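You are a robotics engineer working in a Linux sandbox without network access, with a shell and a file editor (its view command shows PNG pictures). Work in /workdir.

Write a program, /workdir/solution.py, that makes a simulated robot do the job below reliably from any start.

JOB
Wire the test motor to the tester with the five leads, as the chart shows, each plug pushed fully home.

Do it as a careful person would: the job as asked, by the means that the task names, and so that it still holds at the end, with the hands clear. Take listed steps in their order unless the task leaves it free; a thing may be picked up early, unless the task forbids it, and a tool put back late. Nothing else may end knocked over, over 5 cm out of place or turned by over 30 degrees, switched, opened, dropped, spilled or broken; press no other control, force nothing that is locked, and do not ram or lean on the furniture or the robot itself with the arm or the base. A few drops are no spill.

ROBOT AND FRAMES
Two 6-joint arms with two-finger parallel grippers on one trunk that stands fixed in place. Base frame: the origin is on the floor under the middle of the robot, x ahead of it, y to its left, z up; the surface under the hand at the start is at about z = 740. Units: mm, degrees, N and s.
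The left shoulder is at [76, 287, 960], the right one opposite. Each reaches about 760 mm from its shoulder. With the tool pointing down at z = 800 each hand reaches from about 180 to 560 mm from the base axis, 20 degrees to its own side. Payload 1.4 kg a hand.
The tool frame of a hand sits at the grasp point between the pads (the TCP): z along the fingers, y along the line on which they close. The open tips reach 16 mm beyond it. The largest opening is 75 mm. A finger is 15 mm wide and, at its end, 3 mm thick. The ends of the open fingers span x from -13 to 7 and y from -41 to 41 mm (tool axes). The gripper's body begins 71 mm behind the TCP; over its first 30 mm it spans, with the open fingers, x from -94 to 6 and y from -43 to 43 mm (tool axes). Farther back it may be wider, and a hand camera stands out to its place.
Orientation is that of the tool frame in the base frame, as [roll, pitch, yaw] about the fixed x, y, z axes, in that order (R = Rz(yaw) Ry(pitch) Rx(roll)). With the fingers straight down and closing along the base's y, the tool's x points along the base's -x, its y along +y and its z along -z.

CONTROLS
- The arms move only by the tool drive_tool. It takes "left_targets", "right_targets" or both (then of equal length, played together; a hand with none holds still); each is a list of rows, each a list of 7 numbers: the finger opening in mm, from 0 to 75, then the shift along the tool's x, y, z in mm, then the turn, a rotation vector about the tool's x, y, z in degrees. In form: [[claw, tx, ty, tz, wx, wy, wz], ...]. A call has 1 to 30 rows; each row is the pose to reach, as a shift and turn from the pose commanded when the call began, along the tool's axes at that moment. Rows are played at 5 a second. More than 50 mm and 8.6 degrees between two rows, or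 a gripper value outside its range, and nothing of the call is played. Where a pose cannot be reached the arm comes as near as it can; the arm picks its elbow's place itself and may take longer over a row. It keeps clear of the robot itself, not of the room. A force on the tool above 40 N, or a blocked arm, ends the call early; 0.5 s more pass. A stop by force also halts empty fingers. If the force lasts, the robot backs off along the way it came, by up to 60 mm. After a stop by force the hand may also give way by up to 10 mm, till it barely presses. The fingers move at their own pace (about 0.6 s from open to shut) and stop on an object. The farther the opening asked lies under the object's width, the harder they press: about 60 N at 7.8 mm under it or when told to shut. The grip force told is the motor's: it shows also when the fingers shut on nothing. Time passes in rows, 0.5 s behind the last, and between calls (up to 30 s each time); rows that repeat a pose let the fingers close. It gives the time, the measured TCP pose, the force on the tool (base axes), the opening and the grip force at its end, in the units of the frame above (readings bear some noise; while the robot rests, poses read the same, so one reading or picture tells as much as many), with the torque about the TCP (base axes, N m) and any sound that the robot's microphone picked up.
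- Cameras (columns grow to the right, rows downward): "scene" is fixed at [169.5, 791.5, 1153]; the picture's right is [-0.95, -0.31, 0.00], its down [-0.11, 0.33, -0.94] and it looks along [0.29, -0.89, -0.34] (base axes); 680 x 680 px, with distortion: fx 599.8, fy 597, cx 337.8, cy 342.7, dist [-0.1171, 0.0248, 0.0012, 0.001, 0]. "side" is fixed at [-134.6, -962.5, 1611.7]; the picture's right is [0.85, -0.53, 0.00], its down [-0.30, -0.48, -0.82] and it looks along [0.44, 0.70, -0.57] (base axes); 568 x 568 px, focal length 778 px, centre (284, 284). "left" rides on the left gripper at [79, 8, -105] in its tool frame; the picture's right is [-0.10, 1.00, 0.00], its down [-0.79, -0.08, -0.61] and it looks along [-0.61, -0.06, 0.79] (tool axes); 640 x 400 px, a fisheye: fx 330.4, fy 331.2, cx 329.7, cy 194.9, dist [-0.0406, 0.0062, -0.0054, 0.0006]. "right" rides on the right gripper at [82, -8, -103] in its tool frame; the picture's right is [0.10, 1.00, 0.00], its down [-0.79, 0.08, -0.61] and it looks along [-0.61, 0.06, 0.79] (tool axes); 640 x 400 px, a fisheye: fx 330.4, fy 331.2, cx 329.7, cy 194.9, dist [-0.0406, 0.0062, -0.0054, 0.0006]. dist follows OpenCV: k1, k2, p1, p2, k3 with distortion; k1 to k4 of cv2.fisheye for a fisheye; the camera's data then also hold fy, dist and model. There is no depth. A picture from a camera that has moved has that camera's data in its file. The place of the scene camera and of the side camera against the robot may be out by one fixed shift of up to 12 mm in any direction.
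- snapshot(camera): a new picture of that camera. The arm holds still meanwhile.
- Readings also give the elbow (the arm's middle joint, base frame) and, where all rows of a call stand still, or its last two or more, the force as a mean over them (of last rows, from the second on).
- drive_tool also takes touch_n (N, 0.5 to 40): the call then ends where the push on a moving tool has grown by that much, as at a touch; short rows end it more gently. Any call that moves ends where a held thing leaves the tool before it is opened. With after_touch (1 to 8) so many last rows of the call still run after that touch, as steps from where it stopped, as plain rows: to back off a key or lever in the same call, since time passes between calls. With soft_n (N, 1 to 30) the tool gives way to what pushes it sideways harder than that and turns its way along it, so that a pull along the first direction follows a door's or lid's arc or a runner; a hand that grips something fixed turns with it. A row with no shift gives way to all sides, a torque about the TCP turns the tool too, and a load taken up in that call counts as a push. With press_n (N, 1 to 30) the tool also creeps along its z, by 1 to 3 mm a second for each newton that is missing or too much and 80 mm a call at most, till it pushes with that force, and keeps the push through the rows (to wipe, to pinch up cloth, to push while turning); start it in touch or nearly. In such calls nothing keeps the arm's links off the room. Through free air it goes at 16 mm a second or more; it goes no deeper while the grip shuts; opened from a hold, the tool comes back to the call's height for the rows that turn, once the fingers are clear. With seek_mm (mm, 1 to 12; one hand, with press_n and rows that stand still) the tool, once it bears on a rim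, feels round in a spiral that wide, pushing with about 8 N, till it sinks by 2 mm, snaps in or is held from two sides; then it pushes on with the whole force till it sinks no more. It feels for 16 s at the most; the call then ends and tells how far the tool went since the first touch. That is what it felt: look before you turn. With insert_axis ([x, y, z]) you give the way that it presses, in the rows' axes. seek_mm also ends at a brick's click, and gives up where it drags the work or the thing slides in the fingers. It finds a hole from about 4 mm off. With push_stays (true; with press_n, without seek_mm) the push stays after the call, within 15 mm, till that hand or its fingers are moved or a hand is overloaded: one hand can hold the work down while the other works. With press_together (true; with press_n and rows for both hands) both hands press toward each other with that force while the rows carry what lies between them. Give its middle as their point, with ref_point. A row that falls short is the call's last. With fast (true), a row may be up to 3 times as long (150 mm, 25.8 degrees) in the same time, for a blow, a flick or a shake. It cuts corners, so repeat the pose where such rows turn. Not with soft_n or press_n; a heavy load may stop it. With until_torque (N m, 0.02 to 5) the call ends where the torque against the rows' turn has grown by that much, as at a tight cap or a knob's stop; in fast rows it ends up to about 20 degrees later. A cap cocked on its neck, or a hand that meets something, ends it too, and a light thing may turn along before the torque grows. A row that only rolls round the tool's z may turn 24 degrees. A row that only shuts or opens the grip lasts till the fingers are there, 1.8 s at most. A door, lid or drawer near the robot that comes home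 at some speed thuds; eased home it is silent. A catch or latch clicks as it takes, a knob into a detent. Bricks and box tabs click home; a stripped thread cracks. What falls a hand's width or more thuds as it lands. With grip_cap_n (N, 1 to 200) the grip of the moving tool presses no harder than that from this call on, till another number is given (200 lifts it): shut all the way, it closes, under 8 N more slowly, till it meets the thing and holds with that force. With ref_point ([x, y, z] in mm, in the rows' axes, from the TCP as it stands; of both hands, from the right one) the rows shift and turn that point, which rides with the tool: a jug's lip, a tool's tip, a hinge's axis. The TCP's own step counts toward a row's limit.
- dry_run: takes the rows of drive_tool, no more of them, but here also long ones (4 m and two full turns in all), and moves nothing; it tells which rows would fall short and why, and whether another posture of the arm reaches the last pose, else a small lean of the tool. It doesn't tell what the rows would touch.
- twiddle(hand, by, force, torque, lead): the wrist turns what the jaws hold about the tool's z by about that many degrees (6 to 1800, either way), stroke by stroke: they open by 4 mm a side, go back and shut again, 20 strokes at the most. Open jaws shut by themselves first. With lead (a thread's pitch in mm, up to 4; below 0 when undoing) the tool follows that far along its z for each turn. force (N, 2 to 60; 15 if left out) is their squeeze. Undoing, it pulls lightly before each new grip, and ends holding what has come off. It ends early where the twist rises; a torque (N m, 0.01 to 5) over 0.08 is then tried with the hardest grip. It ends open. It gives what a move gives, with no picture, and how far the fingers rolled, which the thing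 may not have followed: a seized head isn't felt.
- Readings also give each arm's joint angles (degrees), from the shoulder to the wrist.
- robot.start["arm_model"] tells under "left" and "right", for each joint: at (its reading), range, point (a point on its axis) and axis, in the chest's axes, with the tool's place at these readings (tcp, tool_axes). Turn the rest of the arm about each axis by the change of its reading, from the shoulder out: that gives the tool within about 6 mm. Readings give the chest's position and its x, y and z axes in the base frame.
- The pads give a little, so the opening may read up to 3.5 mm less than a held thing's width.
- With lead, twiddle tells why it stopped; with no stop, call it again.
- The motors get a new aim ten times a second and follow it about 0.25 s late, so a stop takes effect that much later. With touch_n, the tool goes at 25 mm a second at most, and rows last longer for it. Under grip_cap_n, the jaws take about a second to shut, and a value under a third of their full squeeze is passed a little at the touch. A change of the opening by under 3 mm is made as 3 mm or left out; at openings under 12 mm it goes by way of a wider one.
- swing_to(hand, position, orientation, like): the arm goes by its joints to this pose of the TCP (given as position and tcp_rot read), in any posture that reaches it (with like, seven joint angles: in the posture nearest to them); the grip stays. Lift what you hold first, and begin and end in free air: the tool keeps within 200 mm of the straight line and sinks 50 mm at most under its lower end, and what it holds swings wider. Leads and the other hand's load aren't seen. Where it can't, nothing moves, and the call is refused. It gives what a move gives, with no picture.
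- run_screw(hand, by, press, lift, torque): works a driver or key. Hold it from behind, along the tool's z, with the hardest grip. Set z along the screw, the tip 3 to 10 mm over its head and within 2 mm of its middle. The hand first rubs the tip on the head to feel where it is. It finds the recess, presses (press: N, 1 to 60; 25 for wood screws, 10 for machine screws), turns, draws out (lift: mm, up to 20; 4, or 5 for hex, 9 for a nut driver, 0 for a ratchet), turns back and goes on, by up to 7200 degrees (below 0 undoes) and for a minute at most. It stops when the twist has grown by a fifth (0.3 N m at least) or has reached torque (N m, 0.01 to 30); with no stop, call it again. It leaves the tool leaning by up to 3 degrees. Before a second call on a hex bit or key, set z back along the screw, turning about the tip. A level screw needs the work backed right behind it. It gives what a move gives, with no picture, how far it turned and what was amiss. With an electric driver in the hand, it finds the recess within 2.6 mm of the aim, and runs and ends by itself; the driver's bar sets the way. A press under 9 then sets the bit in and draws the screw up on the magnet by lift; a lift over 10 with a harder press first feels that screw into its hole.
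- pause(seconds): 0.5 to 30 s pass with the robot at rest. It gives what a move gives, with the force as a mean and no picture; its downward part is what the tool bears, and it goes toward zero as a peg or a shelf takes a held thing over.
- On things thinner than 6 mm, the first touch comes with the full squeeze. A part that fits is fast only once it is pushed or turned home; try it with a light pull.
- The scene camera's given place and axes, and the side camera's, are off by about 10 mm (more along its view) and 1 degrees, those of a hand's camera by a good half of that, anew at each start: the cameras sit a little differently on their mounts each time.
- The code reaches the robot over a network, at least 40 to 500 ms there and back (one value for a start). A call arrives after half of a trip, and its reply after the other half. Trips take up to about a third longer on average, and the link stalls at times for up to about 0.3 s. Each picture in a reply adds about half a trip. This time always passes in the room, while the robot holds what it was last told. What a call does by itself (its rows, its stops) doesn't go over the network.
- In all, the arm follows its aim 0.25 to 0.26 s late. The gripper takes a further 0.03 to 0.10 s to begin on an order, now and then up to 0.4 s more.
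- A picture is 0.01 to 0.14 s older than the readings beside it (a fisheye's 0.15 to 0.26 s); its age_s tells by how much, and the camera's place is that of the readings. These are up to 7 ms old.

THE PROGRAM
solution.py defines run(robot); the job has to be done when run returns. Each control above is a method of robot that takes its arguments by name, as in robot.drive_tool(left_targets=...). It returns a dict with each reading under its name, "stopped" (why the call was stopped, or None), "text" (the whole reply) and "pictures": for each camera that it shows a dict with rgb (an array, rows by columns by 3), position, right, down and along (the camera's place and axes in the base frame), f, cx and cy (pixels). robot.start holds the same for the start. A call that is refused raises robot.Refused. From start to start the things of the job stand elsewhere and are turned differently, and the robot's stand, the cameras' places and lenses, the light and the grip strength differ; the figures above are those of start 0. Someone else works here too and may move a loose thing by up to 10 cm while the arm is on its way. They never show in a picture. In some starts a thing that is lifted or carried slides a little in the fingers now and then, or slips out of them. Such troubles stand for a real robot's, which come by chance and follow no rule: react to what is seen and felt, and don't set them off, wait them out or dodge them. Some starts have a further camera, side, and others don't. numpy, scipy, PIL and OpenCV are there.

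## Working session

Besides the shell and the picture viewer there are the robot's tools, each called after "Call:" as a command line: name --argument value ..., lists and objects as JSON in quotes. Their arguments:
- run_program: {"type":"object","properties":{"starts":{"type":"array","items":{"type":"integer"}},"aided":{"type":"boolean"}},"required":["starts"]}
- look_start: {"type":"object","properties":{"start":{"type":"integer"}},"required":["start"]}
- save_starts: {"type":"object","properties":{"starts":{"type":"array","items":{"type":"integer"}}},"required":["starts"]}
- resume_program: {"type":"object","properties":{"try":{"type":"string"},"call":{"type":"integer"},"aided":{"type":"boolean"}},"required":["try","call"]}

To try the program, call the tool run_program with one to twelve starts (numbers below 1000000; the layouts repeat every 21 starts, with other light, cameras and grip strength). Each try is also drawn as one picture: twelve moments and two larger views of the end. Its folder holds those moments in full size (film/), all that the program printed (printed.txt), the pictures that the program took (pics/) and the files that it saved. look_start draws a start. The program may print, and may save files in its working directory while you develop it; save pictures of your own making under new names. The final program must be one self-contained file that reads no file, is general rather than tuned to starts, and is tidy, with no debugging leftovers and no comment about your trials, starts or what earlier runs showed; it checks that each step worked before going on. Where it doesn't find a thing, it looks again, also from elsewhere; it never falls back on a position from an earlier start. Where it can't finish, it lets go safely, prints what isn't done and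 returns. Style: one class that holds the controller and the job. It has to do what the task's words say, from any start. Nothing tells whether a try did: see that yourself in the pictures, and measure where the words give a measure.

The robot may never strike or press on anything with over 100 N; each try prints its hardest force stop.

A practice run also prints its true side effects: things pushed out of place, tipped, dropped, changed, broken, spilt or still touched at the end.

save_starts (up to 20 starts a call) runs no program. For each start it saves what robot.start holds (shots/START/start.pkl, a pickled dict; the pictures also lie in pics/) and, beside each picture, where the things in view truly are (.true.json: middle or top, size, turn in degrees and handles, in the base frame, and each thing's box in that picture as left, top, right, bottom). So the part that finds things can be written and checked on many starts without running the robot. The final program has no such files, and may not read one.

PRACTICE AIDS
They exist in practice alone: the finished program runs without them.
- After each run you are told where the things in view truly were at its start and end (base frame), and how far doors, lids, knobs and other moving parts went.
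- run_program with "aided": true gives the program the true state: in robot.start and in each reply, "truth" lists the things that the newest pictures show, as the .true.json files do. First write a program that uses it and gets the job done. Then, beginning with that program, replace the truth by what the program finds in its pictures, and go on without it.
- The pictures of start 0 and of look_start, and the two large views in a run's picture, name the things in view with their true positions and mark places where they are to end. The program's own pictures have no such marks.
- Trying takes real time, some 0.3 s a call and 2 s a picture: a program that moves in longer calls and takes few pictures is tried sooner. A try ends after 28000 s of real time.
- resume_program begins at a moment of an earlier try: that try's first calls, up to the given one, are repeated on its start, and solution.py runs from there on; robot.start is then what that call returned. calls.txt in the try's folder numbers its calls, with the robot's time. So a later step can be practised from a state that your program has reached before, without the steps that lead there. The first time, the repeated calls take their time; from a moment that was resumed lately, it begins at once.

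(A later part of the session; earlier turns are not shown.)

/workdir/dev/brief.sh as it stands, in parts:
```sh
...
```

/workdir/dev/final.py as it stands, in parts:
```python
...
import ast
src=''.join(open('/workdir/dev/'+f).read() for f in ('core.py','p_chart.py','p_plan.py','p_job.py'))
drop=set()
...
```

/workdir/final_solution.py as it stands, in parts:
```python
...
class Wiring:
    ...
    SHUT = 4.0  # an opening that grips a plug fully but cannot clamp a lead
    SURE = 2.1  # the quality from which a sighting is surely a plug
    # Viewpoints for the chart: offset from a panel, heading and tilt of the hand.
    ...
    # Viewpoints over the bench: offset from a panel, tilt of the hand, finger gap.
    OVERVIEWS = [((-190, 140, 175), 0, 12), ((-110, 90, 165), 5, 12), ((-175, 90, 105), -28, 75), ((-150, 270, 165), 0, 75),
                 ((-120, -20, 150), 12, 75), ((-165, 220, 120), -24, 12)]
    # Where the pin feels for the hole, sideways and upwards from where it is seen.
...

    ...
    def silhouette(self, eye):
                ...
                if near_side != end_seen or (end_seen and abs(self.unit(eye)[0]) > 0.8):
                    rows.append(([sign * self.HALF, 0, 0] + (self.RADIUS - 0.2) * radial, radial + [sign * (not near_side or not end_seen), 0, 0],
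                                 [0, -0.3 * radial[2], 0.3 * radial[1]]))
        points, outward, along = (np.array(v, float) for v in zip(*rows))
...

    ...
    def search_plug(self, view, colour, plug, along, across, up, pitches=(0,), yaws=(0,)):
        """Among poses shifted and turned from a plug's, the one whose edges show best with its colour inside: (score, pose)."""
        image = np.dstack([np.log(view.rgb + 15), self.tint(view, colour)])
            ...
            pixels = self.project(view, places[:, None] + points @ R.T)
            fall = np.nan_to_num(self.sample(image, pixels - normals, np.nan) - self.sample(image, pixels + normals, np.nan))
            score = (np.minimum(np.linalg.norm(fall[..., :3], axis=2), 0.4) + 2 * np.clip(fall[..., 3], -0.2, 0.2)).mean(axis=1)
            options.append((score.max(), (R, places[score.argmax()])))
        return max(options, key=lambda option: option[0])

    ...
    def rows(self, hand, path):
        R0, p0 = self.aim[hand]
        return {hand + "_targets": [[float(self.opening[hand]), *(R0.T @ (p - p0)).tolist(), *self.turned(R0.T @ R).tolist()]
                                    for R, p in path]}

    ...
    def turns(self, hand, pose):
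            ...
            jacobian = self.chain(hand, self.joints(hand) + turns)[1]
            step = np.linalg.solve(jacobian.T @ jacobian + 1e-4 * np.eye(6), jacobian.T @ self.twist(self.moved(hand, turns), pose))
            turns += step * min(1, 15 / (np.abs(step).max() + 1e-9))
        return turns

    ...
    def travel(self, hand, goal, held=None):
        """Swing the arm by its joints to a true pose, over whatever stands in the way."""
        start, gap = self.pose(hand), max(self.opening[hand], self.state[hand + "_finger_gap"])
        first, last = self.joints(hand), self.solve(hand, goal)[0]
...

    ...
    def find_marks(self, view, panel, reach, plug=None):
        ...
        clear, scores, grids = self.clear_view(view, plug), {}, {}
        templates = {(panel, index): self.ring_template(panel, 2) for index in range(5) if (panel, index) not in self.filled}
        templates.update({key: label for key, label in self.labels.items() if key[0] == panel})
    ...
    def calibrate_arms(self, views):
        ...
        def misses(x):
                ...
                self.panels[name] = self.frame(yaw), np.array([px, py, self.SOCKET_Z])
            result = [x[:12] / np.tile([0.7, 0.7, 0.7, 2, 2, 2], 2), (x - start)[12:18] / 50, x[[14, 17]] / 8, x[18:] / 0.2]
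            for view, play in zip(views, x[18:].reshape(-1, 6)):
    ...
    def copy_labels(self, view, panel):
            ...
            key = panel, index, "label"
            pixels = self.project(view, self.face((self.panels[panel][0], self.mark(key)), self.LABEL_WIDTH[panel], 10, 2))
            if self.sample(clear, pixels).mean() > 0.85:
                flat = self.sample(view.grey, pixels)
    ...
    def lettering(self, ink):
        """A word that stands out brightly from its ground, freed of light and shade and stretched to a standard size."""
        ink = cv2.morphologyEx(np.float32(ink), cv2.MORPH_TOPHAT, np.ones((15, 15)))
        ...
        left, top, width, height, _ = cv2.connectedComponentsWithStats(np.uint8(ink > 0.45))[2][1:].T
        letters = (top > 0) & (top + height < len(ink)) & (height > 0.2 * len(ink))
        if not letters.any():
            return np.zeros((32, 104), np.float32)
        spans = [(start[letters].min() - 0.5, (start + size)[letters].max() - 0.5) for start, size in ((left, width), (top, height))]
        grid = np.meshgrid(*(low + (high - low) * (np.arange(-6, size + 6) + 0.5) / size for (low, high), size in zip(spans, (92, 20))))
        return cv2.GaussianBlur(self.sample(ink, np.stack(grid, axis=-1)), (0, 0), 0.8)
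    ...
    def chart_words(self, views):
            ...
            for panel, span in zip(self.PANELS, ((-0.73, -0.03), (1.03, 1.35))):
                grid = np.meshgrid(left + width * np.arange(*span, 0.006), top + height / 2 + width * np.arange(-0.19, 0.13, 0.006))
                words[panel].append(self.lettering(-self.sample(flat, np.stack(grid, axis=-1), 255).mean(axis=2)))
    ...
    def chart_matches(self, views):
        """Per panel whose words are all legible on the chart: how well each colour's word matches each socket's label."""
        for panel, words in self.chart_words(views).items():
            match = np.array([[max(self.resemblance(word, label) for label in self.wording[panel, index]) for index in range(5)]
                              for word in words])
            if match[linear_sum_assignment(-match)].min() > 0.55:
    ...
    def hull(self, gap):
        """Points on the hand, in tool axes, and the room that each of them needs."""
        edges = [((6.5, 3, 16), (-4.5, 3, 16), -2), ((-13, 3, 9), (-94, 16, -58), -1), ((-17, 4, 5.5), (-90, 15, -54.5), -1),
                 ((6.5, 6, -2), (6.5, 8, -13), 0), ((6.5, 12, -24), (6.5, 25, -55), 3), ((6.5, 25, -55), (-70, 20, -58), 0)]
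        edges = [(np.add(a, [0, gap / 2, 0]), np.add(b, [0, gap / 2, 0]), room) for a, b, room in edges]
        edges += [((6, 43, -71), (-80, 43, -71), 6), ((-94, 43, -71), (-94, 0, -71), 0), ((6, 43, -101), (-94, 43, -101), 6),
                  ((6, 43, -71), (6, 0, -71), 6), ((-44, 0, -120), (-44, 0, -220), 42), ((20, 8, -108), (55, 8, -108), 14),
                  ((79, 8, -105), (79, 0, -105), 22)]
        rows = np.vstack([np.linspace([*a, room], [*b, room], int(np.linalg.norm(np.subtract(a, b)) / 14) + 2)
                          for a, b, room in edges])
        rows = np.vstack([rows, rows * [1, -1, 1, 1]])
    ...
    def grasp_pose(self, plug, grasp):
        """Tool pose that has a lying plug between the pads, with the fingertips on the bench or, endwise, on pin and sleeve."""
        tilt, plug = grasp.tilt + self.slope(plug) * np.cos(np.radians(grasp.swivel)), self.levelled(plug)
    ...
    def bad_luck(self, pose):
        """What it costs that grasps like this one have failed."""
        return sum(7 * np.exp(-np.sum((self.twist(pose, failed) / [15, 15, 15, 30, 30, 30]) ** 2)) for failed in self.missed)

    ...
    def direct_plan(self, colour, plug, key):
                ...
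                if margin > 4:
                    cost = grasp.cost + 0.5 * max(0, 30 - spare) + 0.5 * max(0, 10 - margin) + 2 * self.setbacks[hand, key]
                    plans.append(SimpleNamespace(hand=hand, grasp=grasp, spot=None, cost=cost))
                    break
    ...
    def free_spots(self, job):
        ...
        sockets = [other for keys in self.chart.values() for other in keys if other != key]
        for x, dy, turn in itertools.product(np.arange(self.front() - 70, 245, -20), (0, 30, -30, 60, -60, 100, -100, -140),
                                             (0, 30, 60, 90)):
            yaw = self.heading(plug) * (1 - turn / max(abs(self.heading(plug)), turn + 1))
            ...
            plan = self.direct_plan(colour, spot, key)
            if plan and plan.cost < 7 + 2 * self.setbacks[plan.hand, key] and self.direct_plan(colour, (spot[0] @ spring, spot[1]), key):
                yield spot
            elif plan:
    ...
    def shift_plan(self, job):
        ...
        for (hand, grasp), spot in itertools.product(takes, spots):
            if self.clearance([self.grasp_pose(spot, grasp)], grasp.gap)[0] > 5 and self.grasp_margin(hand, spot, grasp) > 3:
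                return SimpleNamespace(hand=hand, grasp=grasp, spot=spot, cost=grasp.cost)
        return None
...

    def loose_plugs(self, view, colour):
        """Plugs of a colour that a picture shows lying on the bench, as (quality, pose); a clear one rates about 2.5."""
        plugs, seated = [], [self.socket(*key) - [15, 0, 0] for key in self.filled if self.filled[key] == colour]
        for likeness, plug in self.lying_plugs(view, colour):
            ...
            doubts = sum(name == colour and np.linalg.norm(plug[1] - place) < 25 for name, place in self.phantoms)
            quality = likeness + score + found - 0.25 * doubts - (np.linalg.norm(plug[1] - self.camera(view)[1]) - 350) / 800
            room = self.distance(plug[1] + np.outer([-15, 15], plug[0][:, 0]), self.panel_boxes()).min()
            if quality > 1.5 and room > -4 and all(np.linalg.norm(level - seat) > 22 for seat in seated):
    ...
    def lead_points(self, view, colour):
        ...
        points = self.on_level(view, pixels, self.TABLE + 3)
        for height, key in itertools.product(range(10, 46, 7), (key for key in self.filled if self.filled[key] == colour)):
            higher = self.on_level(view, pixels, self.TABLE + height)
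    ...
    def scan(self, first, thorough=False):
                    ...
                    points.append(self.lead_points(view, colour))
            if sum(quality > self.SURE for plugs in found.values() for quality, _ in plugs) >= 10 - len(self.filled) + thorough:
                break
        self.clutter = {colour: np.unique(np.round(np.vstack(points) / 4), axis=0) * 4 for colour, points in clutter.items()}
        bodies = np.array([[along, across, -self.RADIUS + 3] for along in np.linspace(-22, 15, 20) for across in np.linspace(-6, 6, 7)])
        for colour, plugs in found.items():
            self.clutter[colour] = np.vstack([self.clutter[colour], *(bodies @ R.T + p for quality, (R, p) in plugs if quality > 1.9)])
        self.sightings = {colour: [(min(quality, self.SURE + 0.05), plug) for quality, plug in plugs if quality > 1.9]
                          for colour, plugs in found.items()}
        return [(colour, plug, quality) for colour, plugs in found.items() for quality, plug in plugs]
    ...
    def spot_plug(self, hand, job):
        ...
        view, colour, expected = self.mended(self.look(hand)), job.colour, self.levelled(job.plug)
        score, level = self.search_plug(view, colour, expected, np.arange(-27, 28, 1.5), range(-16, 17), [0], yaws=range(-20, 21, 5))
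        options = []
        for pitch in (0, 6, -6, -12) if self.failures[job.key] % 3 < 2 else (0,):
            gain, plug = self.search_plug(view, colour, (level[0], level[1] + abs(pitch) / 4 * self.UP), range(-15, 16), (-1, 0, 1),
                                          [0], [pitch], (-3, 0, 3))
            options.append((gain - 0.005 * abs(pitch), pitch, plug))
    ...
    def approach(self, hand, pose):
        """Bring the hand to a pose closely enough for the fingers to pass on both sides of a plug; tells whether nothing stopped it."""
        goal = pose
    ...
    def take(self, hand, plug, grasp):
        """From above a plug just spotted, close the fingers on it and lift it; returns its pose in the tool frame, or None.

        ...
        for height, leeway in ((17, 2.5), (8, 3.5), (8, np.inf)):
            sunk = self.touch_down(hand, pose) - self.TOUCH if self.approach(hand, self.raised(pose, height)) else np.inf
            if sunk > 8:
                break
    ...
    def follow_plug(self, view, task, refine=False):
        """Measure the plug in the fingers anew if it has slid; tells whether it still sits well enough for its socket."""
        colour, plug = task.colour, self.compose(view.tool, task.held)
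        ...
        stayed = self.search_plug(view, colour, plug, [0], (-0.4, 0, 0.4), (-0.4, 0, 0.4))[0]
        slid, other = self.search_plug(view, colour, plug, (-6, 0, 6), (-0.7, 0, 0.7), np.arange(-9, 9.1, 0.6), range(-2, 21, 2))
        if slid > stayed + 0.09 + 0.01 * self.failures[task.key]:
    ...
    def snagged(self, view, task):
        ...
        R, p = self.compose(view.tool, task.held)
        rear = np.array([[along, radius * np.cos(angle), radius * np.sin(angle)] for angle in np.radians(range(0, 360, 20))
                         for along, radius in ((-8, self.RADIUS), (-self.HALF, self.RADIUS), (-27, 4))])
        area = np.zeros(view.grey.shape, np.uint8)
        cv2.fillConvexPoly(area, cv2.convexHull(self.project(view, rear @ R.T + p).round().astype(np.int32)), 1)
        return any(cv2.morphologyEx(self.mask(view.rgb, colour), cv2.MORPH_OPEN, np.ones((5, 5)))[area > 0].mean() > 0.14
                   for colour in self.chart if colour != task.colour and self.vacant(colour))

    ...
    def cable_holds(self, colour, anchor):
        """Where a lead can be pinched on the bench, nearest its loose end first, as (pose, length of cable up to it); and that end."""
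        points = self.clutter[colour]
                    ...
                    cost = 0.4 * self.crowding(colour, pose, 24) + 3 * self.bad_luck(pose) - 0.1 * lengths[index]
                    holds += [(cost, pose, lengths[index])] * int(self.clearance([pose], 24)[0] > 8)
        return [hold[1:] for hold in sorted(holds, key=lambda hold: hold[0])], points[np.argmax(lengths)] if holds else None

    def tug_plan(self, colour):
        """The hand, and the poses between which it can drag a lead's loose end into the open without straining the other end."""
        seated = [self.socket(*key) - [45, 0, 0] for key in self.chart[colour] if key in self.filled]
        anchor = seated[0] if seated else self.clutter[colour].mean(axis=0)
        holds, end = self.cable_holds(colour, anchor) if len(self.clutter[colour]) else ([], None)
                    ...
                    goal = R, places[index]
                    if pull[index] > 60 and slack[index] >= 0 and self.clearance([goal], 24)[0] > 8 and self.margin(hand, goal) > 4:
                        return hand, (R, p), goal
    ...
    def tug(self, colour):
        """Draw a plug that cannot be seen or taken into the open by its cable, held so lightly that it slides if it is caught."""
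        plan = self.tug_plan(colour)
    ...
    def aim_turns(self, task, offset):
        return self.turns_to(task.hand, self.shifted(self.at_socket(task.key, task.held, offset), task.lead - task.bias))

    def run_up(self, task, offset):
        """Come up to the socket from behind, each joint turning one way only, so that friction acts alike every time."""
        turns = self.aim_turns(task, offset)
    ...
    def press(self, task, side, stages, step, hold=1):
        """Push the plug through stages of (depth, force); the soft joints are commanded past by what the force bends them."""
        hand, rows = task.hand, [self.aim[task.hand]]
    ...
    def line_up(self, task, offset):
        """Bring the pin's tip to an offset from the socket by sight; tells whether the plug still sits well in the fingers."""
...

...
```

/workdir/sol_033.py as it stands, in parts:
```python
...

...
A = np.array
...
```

View /workdir/view/a.png

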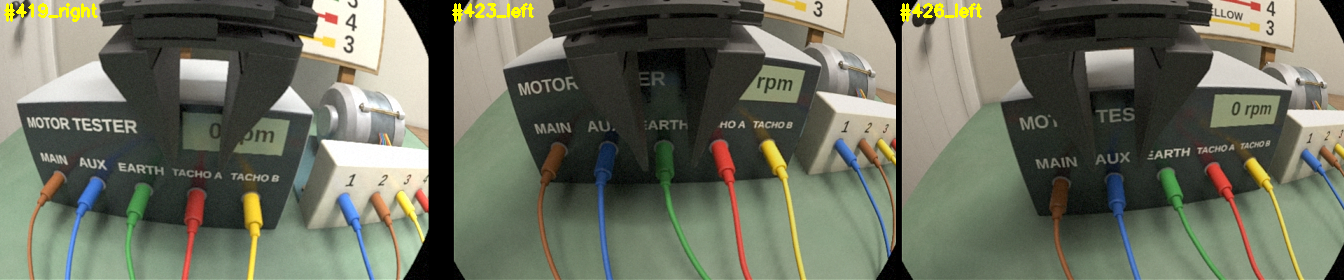

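```bash
cd /workdir/dev; python3 - <<'E'
from off import *
from scipy.spatial.transform import Rotation as Ro
D=[]
for d in sorted(glob.glob('/workdir/runs/033*')):
    log=pickle.load(open(d+'/log.pkl','rb')); prev=None; hist={'left':[], 'right':[]}
    for e in log:
        if e[1]=='drive_tool' and prev:
            h='left' if 'left_targets' in e[2] else 'right'; T=np.array(e[2][h+'_targets'])
            if np.linalg.norm(T[-1,1:4])>60 and len(T)>7:
                R=Ro.from_euler('xyz',prev[h+'_tcp_rot'],degrees=True); a=e[4][h]
                x=(np.linalg.norm(a[1]-prev[h+'_position']),np.degrees((Ro.from_matrix(a[0])*R.inv()).magnitude())); D.append(x); hist[h].append('%d:%.0f/%.0f'%(e[0],*x))
        if 'left_position' in e[3]: prev=e[3]
    if d.endswith('56'): print(' '.join(hist['left'][-32:]))
D=np.array(D); print(len(D),np.percentile(D,[50,75,90,95,99,100],axis=0).T)
E
```

```text
5:2/1 13:10/1 17:5/1 29:6/1 37:3/1 41:2/1 58:3/1 60:4/1 80:4/1 82:5/1 116:2/1 119:4/1 143:8/3 147:9/2 176:10/1 178:8/2 206:13/1 208:7/2 237:15/3 239:15/2 264:17/4 266:16/3 303:16/5 305:18/4 337:17/6 339:20/5 369:19/7 371:20/6 421:23/8 430:11/1
1074 [[  5.96   8.9   12.93  15.96  20.72 155.07]
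 [  1.27   2.3    2.98   3.52   6.28  33.42]]
```

```bash
cd /workdir/dev; python3 - <<'E'
from off import *
from scipy.spatial.transform import Rotation as Ro
for d in sorted(glob.glob('/workdir/runs/03[13]*')):
    log=pickle.load(open(d+'/log.pkl','rb')); prev=None; last={}
    for e in log:
        if e[1]=='drive_tool' and prev:
            h='left' if 'left_targets' in e[2] else 'right'; T=np.array(e[2][h+'_targets'])
            if np.linalg.norm(T[-1,1:4])>60 and len(T)>7:
                R=Ro.from_euler('xyz',prev[h+'_tcp_rot'],degrees=True); a=e[4][h]
                x=(np.linalg.norm(a[1]-prev[h+'_position']),np.degrees((Ro.from_matrix(a[0])*R.inv()).magnitude()))
                if x[0]>32 and len(last[h][2][h+'_targets'])<30: print(d[-11:],e[0],h,np.round(x),'prev',last[h][0],len(last[h][2][h+'_targets']),np.round(last[h][2][h+'_targets'][-1]).tolist(),prev[h+'_position'],a[1].round(),[k for k in last[h][3] if not k.startswith(('left_','right_','chest'))])
            last[h]=e
        if 'left_position' in e[3]: prev=e[3]
E
```

```text
031_start44 627 right [151.  31.] prev 626 11 [4.0, -163.0, 2.0, -3.0, -0.0, -26.0, 20.0] [407.1, -19.6, 793.5] [521. -14. 893.] ['stopped', 'text', 'time_s', "right joints allow a turn about the tool's z of", 'stops so far', 'truth']
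033_start45 600 right [151.  31.] prev 599 7 [4.0, -109.0, -2.0, 17.0, 2.0, -18.0, 13.0] [409.9, 29.4, 799.3] [525.  22. 897.] ['stopped', 'text', 'time_s', "right joints allow a turn about the tool's z of", 'heard', 'stops so far', 'truth']
033_start47 232 right [154.  33.] prev 231 7 [4.0, -102.0, 4.0, 17.0, 1.0, -17.0, 13.0] [401.7, -7.4, 809.1] [514.  -8. 914.] ['stopped', 'text', 'time_s', "right joints allow a turn about the tool's z of", 'heard', 'stops so far', 'truth']
033_start58 417 left [33.  6.] prev 415 6 [26.0, 0.0, 52.0, 4.0, -0.0, 0.0, -1.0] [488.2, 137.9, 816.8] [497. 132. 848.] ['stopped', 'text', 'time_s', "left joints allow a turn about the tool's z of", 'stops so far', 'truth']
033_start65 272 left [155.  32.] prev 271 7 [4.0, -112.0, -3.0, 11.0, -1.0, -18.0, -13.0] [407.9, 32.3, 796.0] [521.  28. 902.] ['stopped', 'text', 'time_s', "left joints allow a turn about the tool's z of", 'heard', 'stops so far', 'truth']
```

```bash
cd /workdir/dev; cat > e3.py <<'E'
from ed import sub
import re
F=('core.py','p_chart.py','p_plan.py','p_job.py')
def rep(a,b):
    fs=[f for f in F if a in open(f).read()]; assert len(fs)==1,(a,fs); sub(fs[0],a,b)
def brk(a,b,indent=None):
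    """break the line between a and b; continuation aligned with the innermost open bracket"""
    fs=[f for f in F if a+' '+b in open(f).read()]; assert len(fs)==1,(a,b,fs)
    s=open(fs[0]).read(); i=s.index(a+' '+b)+len(a); line=s[s.rfind('\n',0,i)+1:i]; st=[]
    for k,c in enumerate(line):
        if c in '([{': st.append(k)
        if c in ')]}' and st: st.pop()
    col=indent if indent is not None else st[-1]+1
    open(fs[0],'w').write(s[:i]+'\n'+' '*col+s[i+1:])
rep('''        start, gap = self.pose(hand), max(self.opening[hand]''','''        if np.linalg.norm(self.twist(self.aim[hand], self.reading(hand)) / [12, 12, 12, 3, 3, 3]) > 1:
            self.realign(hand)
        start, gap = self.pose(hand), max(self.opening[hand]''')
rep(''' ((-150, 270, 165), 0, 75),
                 ((-120''','''
                 ((-150, 270, 165), 0, 75), ((-120''')
rep('''                    rows.append(([sign * self.HALF, 0, 0] + (self.RADIUS - 0.2) * radial, radial + [sign * (not near_side or not end_seen), 0, 0],
                                 [0, -0.3 * radial[2], 0.3 * radial[1]]))''','''                    outward = radial + [sign * (not near_side or not end_seen), 0, 0]
                    rows.append(([sign * self.HALF, 0, 0] + (self.RADIUS - 0.2) * radial, outward,
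                                 [0, -0.3 * radial[2], 0.3 * radial[1]]))''')
rep('''"""Among poses shifted and turned from a plug's, the one whose edges show best with its colour inside: (score, pose)."""''','''"""Of the poses around a plug's, the one whose edges show best with its colour inside: (score, pose)."""''')
rep('''            fall = np.nan_to_num(self.sample(image, pixels - normals, np.nan) - self.sample(image, pixels + normals, np.nan))
            score = (np.minimum(np.linalg.norm(fall[..., :3], axis=2), 0.4) + 2 * np.clip(fall[..., 3], -0.2, 0.2)).mean(axis=1)
''','''            inside, outside = (self.sample(image, pixels + side * normals, np.nan) for side in (-1, 1))
            fall = np.nan_to_num(inside - outside)
            contrast = np.minimum(np.linalg.norm(fall[..., :3], axis=2), 0.4)
            score = (contrast + 2 * np.clip(fall[..., 3], -0.2, 0.2)).mean(axis=1)
''')
rep('''        return {hand + "_targets": [[float(self.opening[hand]), *(R0.T @ (p - p0)).tolist(), *self.turned(R0.T @ R).tolist()]
                                    for R, p in path]}''','''        return {hand + "_targets": [np.r_[self.opening[hand], R0.T @ (p - p0), self.turned(R0.T @ R)].tolist()
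                                    for R, p in path]}''')
rep('''            step = np.linalg.solve(jacobian.T @ jacobian + 1e-4 * np.eye(6), jacobian.T @ self.twist(self.moved(hand, turns), pose))
''','''            error = self.twist(self.moved(hand, turns), pose)
            step = np.linalg.solve(jacobian.T @ jacobian + 1e-4 * np.eye(6), jacobian.T @ error)
''')
brk('for index in range(5)','if (panel, index) not in self.filled}')
brk('x[[14, 17]] / 8,','x[18:] / 0.2]')
rep('''            pixels = self.project(view, self.face((self.panels[panel][0], self.mark(key)), self.LABEL_WIDTH[panel], 10, 2))
''','''            label = self.face((self.panels[panel][0], self.mark(key)), self.LABEL_WIDTH[panel], 10, 2)
            pixels = self.project(view, label)
''')
rep('freed of light and shade and stretched to a standard size','freed of shade and stretched to a standard size')
brk('(start + size)[letters].max() - 0.5)','for start, size')
brk('+ 0.5) / size','for (low, high), size')
brk('np.arange(*span, 0.006),','top + height')
rep('''"""Per panel whose words are all legible on the chart: how well each colour's word matches each socket's label."""''','''"""Per panel whose words on the chart are all legible: how well each colour's word matches each label."""''')
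brk('self.wording[panel, index])','for index in range(5)]')
rep('''range(5)]
                              for word in words])''','''range(5)] for word in words])''')
rep('''        edges = [((6.5, 3, 16), (-4.5, 3, 16), -2), ((-13, 3, 9), (-94, 16, -58), -1), ((-17, 4, 5.5), (-90, 15, -54.5), -1),
                 ((6.5, 6, -2), (6.5, 8, -13), 0), ((6.5, 12, -24), (6.5, 25, -55), 3), ((6.5, 25, -55), (-70, 20, -58), 0)]
        edges = [(np.add(a, [0, gap / 2, 0]), np.add(b, [0, gap / 2, 0]), room) for a, b, room in edges]
        edges += [((6, 43, -71), (-80, 43, -71), 6), ((-94, 43, -71), (-94, 0, -71), 0), ((6, 43, -101), (-94, 43, -101), 6),
                  ((6, 43, -71), (6, 0, -71), 6), ((-44, 0, -120), (-44, 0, -220), 42), ((20, 8, -108), (55, 8, -108), 14),
                  ((79, 8, -105), (79, 0, -105), 22)]
''','''        finger = [((6.5, 3, 16), (-4.5, 3, 16), -2), ((-13, 3, 9), (-94, 16, -58), -1),
                  ((-17, 4, 5.5), (-90, 15, -54.5), -1), ((6.5, 6, -2), (6.5, 8, -13), 0),
                  ((6.5, 12, -24), (6.5, 25, -55), 3), ((6.5, 25, -55), (-70, 20, -58), 0)]
        body = [((6, 43, -71), (-80, 43, -71), 6), ((-94, 43, -71), (-94, 0, -71), 0),
                ((6, 43, -101), (-94, 43, -101), 6), ((6, 43, -71), (6, 0, -71), 6),
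                ((-44, 0, -120), (-44, 0, -220), 42)]
        camera = [((20, 8, -108), (55, 8, -108), 14), ((79, 8, -105), (79, 0, -105), 22)]
        edges = [(np.add(a, [0, gap / 2, 0]), np.add(b, [0, gap / 2, 0]), room) for a, b, room in finger]
''')
rep('for a, b, room in edges])','for a, b, room in edges + body + camera])')
rep('''"""Tool pose that has a lying plug between the pads, with the fingertips on the bench or, endwise, on pin and sleeve."""''','''"""Tool pose with a lying plug between the pads, and the tips on the bench or, endwise, on pin and sleeve."""''')
brk('30, 30, 30]) ** 2))','for failed in')
rep('''                    cost = grasp.cost + 0.5 * max(0, 30 - spare) + 0.5 * max(0, 10 - margin) + 2 * self.setbacks[hand, key]
''','''                    cramped = 0.5 * max(0, 30 - spare) + 0.5 * max(0, 10 - margin)
                    cost = grasp.cost + cramped + 2 * self.setbacks[hand, key]
''')
rep('''-20), (0, 30, -30, 60, -60, 100, -100, -140),
                                             (0, 30, 60, 90)):''','''-20),
                                             (0, 30, -30, 60, -60, 100, -100, -140), (0, 30, 60, 90)):''')
rep('''            if plan and plan.cost < 7 + 2 * self.setbacks[plan.hand, key] and self.direct_plan(colour, (spot[0] @ spring, spot[1]), key):
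''','''            easy = plan and plan.cost < 7 + 2 * self.setbacks[plan.hand, key]
            if easy and self.direct_plan(colour, (spot[0] @ spring, spot[1]), key):
''')
rep('''            if self.clearance([self.grasp_pose(spot, grasp)], grasp.gap)[0] > 5 and self.grasp_margin(hand, spot, grasp) > 3:
''','''            room = self.clearance([self.grasp_pose(spot, grasp)], grasp.gap)[0]
            if room > 5 and self.grasp_margin(hand, spot, grasp) > 3:
''')
rep('''"""Plugs of a colour that a picture shows lying on the bench, as (quality, pose); a clear one rates about 2.5."""''','''"""Plugs of a colour that a picture shows on the bench, as (quality, pose); a clear one rates about 2.5."""''')
rep('''            quality = likeness + score + found - 0.25 * doubts - (np.linalg.norm(plug[1] - self.camera(view)[1]) - 350) / 800
''','''            distance = np.linalg.norm(plug[1] - self.camera(view)[1])
            quality = likeness + score + found - 0.25 * doubts - (distance - 350) / 800
''')
rep('''    def loose_plugs(self''','''    def seated(self, colour):
        return [key for key in self.chart[colour] if key in self.filled]

    def loose_plugs(self''')
rep('for key in self.filled if self.filled[key] == colour]','for key in self.seated(colour)]')
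rep('(key for key in self.filled if self.filled[key] == colour)):','self.seated(colour)):')
rep('for key in self.chart[colour] if key in self.filled]\n        anchor','for key in self.seated(colour)]\n        anchor')
rep('''            if sum(quality > self.SURE for plugs in found.values() for quality, _ in plugs) >= 10 - len(self.filled) + thorough:
''','''            sure = sum(quality > self.SURE for plugs in found.values() for quality, _ in plugs)
            if sure + len(self.filled) >= 10 and not thorough:
''')
rep('''        self.clutter = {colour: np.unique(np.round(np.vstack(points) / 4), axis=0) * 4 for colour, points in clutter.items()}
        bodies = np.array([[along, across, -self.RADIUS + 3] for along in np.linspace(-22, 15, 20) for across in np.linspace(-6, 6, 7)])
        for colour, plugs in found.items():
            self.clutter[colour] = np.vstack([self.clutter[colour], *(bodies @ R.T + p for quality, (R, p) in plugs if quality > 1.9)])
''','''        footprint = np.array(list(itertools.product(np.linspace(-22, 15, 20), range(-6, 7, 2), [3 - self.RADIUS])))
        for colour, points in clutter.items():
            bodies = [footprint @ R.T + p for quality, (R, p) in found.get(colour, []) if quality > self.LIKELY]
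            self.clutter[colour] = np.vstack([np.unique(np.round(np.vstack(points) / 4), axis=0) * 4, *bodies])
''')
rep('''plug) for quality, plug in plugs if quality > 1.9]
                          for colour, plugs in found.items()}''','''plug) for quality, plug in plugs
                                   if quality > self.LIKELY] for colour, plugs in found.items()}''')
rep('    SURE = 2.1  # the quality from which a sighting is surely a plug','    LIKELY, SURE = 1.9, 2.1  # the qualities from which a sighting is likely, or surely, a plug')
rep('''                                others=[other for _, other, seen in plugs if other is not plug and seen > 1.9])''','''                                others=[other for _, other, seen in plugs if other is not plug and seen > self.LIKELY])''')
brk('range(-16, 17), [0],','yaws=range(-20')
rep('''            gain, plug = self.search_plug(view, colour, (level[0], level[1] + abs(pitch) / 4 * self.UP), range(-15, 16), (-1, 0, 1),
                                          [0], [pitch], (-3, 0, 3))''','''            gain, plug = self.search_plug(view, colour, self.raised(level, abs(pitch) / 4),
                                          range(-15, 16), (-1, 0, 1), [0], [pitch], (-3, 0, 3))''')
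rep('''"""Bring the hand to a pose closely enough for the fingers to pass on both sides of a plug; tells whether nothing stopped it."""''','''"""Go to a pose closely enough for the fingers to straddle a plug; tells whether nothing stopped the hand."""''')
rep('''"""From above a plug just spotted, close the fingers on it and lift it; returns its pose in the tool frame, or None.''','''"""Close the fingers on a plug just spotted below and lift it; returns its pose in the tool frame, or None.''')
rep('''            sunk = self.touch_down(hand, pose) - self.TOUCH if self.approach(hand, self.raised(pose, height)) else np.inf
''','''            if not self.approach(hand, self.raised(pose, height)):
                break
            sunk = self.touch_down(hand, pose) - self.TOUCH
''')
rep('''"""Measure the plug in the fingers anew if it has slid; tells whether it still sits well enough for its socket."""''','''"""Measure the held plug anew if it has slid; tells whether it still sits well enough for its socket."""''')
brk('np.arange(-9, 9.1, 0.6),','range(-2, 21, 2))')
rep('''radius * np.sin(angle)] for angle in np.radians(range(0, 360, 20))
''','''radius * np.sin(angle)]
                         for angle in np.radians(range(0, 360, 20))
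''')
rep('''        return any(cv2.morphologyEx(self.mask(view.rgb, colour), cv2.MORPH_OPEN, np.ones((5, 5)))[area > 0].mean() > 0.14
                   for colour in self.chart if colour != task.colour and self.vacant(colour))''','''        others = [self.mask(view.rgb, colour) for colour in self.chart if colour != task.colour and self.vacant(colour)]
        return any(cv2.morphologyEx(mask, cv2.MORPH_OPEN, np.ones((5, 5)))[area > 0].mean() > 0.14 for mask in others)''')
rep('''"""Where a lead can be pinched on the bench, nearest its loose end first, as (pose, length of cable up to it); and that end."""''','''"""Poses for pinching a lead on the bench, each with the length of cable from the anchor; and its far end."""''')
rep('''        return [hold[1:] for hold in sorted(holds, key=lambda hold: hold[0])], points[np.argmax(lengths)] if holds else None''','''        holds.sort(key=lambda hold: hold[0])
        return [hold[1:] for hold in holds], points[np.argmax(lengths)] if holds else None''')
rep('''                    holds += [(cost, pose, lengths[index])] * int(self.clearance([pose], 24)[0] > 8)''','''                    if self.clearance([pose], 24)[0] > 8:
                        holds.append((cost, pose, lengths[index]))''')
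rep('''"""The hand, and the poses between which it can drag a lead's loose end into the open without straining the other end."""''','''"""The hand, and the poses between which it can drag a lead's loose end without straining the other end."""''')
rep('''                    if pull[index] > 60 and slack[index] >= 0 and self.clearance([goal], 24)[0] > 8 and self.margin(hand, goal) > 4:''','''                    useful = pull[index] > 60 and slack[index] >= 0
                    if useful and self.clearance([goal], 24)[0] > 8 and self.margin(hand, goal) > 4:''')
rep('''"""Draw a plug that cannot be seen or taken into the open by its cable, held so lightly that it slides if it is caught."""''','''"""Draw a plug that cannot be seen or taken into the open by its cable, held lightly so that it can slide."""''')
rep('''        return self.turns_to(task.hand, self.shifted(self.at_socket(task.key, task.held, offset), task.lead - task.bias))''','''        pose = self.at_socket(task.key, task.held, offset)
        return self.turns_to(task.hand, self.shifted(pose, task.lead - task.bias))''')
rep('''"""Come up to the socket from behind, each joint turning one way only, so that friction acts alike every time."""''','''"""Come up to the socket with each joint turning one way only, so that friction acts alike every time."""''')
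rep('''"""Push the plug through stages of (depth, force); the soft joints are commanded past by what the force bends them."""''','''"""Push the plug through stages of (depth, force), commanding as much more as the force bends the joints."""''')
rep('''"""Bring the pin's tip to an offset from the socket by sight; tells whether the plug still sits well in the fingers."""''','''"""Bring the pin's tip to an offset from the socket by sight; tells whether the plug is still held well."""''')
rep('''            hanging = self.compose(home, (self.frame(0, droop), np.array([self.HALF, 0, 0]) - self.frame(0, droop)[:, 0] * 27))
''','''            axes = self.frame(0, droop)
            hanging = self.compose(home, (axes, [self.HALF, 0, 0] - 27 * axes[:, 0]))
''')
rep('''"""See that a socket's plug is fully home, and take hold again to push it there if it is not; tells whether it is."""''','''"""See that a socket's plug is fully home, and if not take hold again and push; tells whether it is home."""''')
rep('''                    R, p = self.compose((self.panels[task.key[0]][0], self.socket(*task.key)), (np.eye(3), (-90, 0, -38.5)))
                    self.lay_down(task.hand, task.held, (R, p), self.grasp(0, self.TILT, along=self.BEHIND))''','''                    R = self.panels[task.key[0]][0]
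                    spot = R, self.socket(*task.key) + R @ [-90, 0, self.LYING_Z - self.SOCKET_Z]
                    self.lay_down(task.hand, task.held, spot, self.grasp(0, self.TILT, along=self.BEHIND))''')
rep('''"""Sorting key: first the plugs that could slip under the stand, be covered by plugged leads, or fall off the bench."""''','''"""Sorting key: first the plugs that could slip under the stand, get covered by leads, or fall off the bench."""''')
rep('''        rank = 0 if x < self.stand_edge + 45 else 1 + job.blocked if self.inside(job.plug) else 3 if depth > self.BRINK else 4
        return job.quality < 1.9, self.failures[job.key] // 3, job.key in self.deferred, job.crowded, rank, depth if rank else x
''','''        troubles = job.quality < self.LIKELY, self.failures[job.key] // 3, job.key in self.deferred, job.crowded
        if x < self.stand_edge + 45:
            return troubles, 0, x
        if self.inside(job.plug):
            return troubles, 2 if job.blocked else 1, depth
        return troubles, 3 if depth > self.BRINK else 4, depth
''')
rep('''            job.crowded = self.crowding(job.colour, self.grasp_pose(job.plug, self.grasp(0, self.TILT, along=self.BEHIND)), 23) > 30
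''','''            grasp = self.grasp(0, self.TILT, along=self.BEHIND)
            job.crowded = self.crowding(job.colour, self.grasp_pose(job.plug, grasp), grasp.gap) > 30
''')
rep('''"""How to go on with a plug: straight to its socket if that can be done well, else to a better place on the bench."""''','''"""Where to take a plug: straight to its socket if that can be done well, else to a better place."""''')
rep('''        in_the_way = job.blocked and any(self.in_front(job.plug, key) for key in job.rivals) and not self.shifted_ends[job.key]
''','''        in_the_way = (job.blocked and not self.shifted_ends[job.key]
                      and any(self.in_front(job.plug, key) for key in job.rivals))
''')
rep('''fall off the bench."""''','''fall off the top."""''')
E
cp core.py core.bak; cp p_chart.py p_chart.bak; cp p_plan.py p_plan.bak; cp p_job.py p_job.bak; python3 e3.py; python3 final.py; awk 'length>120{print NR": "$0}' ../final_solution.py; ./build.sh
```

```text
1632 lines; longest 120 over 130: 0 over 120: 0
```

```bash
cd /workdir/dev; cat > regress.py <<'E'
"""regress.py RUN [src]: replay a logged try against another source; compare all commands. Extra swing_to calls are refused."""
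from off import *
from zoom import files
import types
run=sys.argv[1]; d=sorted(glob.glob('/workdir/runs/%s*'%run))[-1]
log={e[0]:e for e in pickle.load(open(d+'/log.pkl','rb'))}; F=files(run)
m=types.ModuleType('sol'); exec(compile(open(sys.argv[2] if len(sys.argv)>2 else '/workdir/final_solution.py').read(),'sol','exec'),m.__dict__)
class R:
    Refused=ZeroDivisionError; n=0; extra=0; worst=0; start=pickle.load(open(d+'/start.pkl','rb'))
    def __getattr__(s,name):
        def call(**k):
            e=log.get(s.n+1)
            if name=='swing_to' and (not e or e[1]!=name): s.extra+=1; raise ZeroDivisionError
            s.n+=1; assert e[1]==name,(s.n,e[1],name)
            if name=='drive_tool':
                key=[a for a in k if 'targets' in a][0]; a,b=np.array(k[key]),np.array(e[2][key]); assert a.shape==b.shape,(s.n,a.shape,b.shape)
                s.worst=max(s.worst,np.abs(a-b).max())
            r=dict(e[3])
            if name=='snapshot': r['pictures']={k['camera']:pic(F[s.n][:-4])}
            return r
        return call
r=R()
try: m.run(r)
finally: print(run,'calls',r.n,'of',len(log),'extra swings',r.extra,'worst row difference %.3f'%r.worst)
E
(python3 regress.py 033_start48 2>&1 | tail -4) & (python3 regress.py 033_start61 2>&1 | tail -4); wait
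```

```text
  File "/workdir/dev/regress.py", line 16, in call
    key=[a for a in k if 'targets' in a][0]; a,b=np.array(k[key]),np.array(e[2][key]); assert a.shape==b.shape,(s.n,a.shape,b.shape)
                                                                                              ^^^^^^^^^^^^^^^^
AssertionError: (66, (28, 7), (4, 7))
  File "/workdir/dev/regress.py", line 16, in call
    key=[a for a in k if 'targets' in a][0]; a,b=np.array(k[key]),np.array(e[2][key]); assert a.shape==b.shape,(s.n,a.shape,b.shape)
                                                                                              ^^^^^^^^^^^^^^^^
AssertionError: (121, (19, 7), (5, 7))
```

```bash
cd /workdir/dev; python3 regress.py 033_start48 2>&1 | grep -v '\^\^' | cut -c1-130 | head -22;  python3 regress.py 033_start48 ../sol_033_final.py 2>&1 | tail -1 | cut -c1-100; W=110 ./brief.sh 033_start48 55 70 '.'
```

```text
033_start48 calls 66 of 681 extra swings 1 worst row difference 0.540
Traceback (most recent call last):
  File "sol", line 1622, in perform
  File "sol", line 1597, in wire
  File "sol", line 1543, in work_on
  File "sol", line 1554, in carry
  File "sol", line 1171, in take
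  File "sol", line 1157, in touch_down
  File "sol", line 483, in ease
  File "sol", line 478, in glide
  File "sol", line 442, in drive
  File "/workdir/dev/regress.py", line 16, in call
    key=[a for a in k if 'targets' in a][0]; a,b=np.array(k[key]),np.array(e[2][key]); assert a.shape==b.shape,(s.n,a.shape,b.shap
AssertionError: (65, (5, 7), (4, 7))

During handling of the above exception, another exception occurred:

Traceback (most recent call last):
  File "/workdir/dev/regress.py", line 23, in <module>
    try: m.run(r)
  File "sol", line 1632, in run
  File "sol", line 1628, in perform
FileNotFoundError: [Errno 2] No such file or directory: '../sol_033_final.py'
#58 scan 2 brown 2.58 (475 -445 746 y-93 p0.1) T(487 -441 747 t90) brown 2.48 (513 96 745 y89 p0.1) T(523 104 
#58 PLAN brown (tester 0) right {0 15 -24 -5 0 0 23 22.6 5.6} (([452.8 94.5 746.5]) (59.08377044485827)) False
#62 spot 0.71 0.88 84 (519 102 745 y89 p-0.1) T(523 104 746 t90) 0
#68 down -7.5 [-2.7 -0.3 1.2 -0.2 0.2 0. ] [-4.1 -3.1 3.4]
#69 gap 4.3 [ 5.9 0. -3.1] [ 0. 26.]
```

```bash
cd /workdir/dev; python3 - <<'E'
s=open('regress.py').read()
s=s.replace("; assert a.shape==b.shape,(s.n,a.shape,b.shape)","").replace("s.worst=max(s.worst,np.abs(a-b).max())","s.trace.append(a[-1]); s.worst=max(s.worst,np.abs(a[-1]-b[-1]).max())").replace("worst=0;","worst=0; trace=[];")
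s=s.replace("finally: print(","except AssertionError as e: print('diverged',e)\nfinally: np.save(sys.argv[3],np.array(r.trace)); print(")
open('regress.py','w').write(s)
s=open('../sol_033.py').read(); i=s.index('\nimport pickle, time')
open('/tmp/old.py','w').write(s[:i]+'\nWiring.note=Wiring.describe=Wiring.describe_held=lambda *a,**k:None\ndef run(robot): Wiring(robot).perform()\n')
E
for r in 48 61; do (python3 regress.py 033_start$r /tmp/old.py /tmp/o$r.npy 2>&1 | tail -2) & (python3 regress.py 033_start$r ../final_solution.py /tmp/n$r.npy 2>&1 | tail -2); wait; python3 -c "
import numpy as np; a,b=np.load('/tmp/o$r.npy'),np.load('/tmp/n$r.npy'); print(a.shape,b.shape,np.abs(a-b).max() if a.shape==b.shape else '')"; done
```

```text
033_start48 calls 681 of 681 extra swings 0 worst row difference 7.344
033_start48 calls 681 of 681 extra swings 63 worst row difference 7.344
(466, 7) (466, 7) 0.0
033_start61 calls 575 of 575 extra swings 29 worst row difference 12.747
033_start61 calls 575 of 575 extra swings 0 worst row difference 12.747
(405, 7) (405, 7) 0.0
```

```bash
cd /workdir; cp final_solution.py solution.py; cp solution.py sol_034.py
```

```text
(no output)
```

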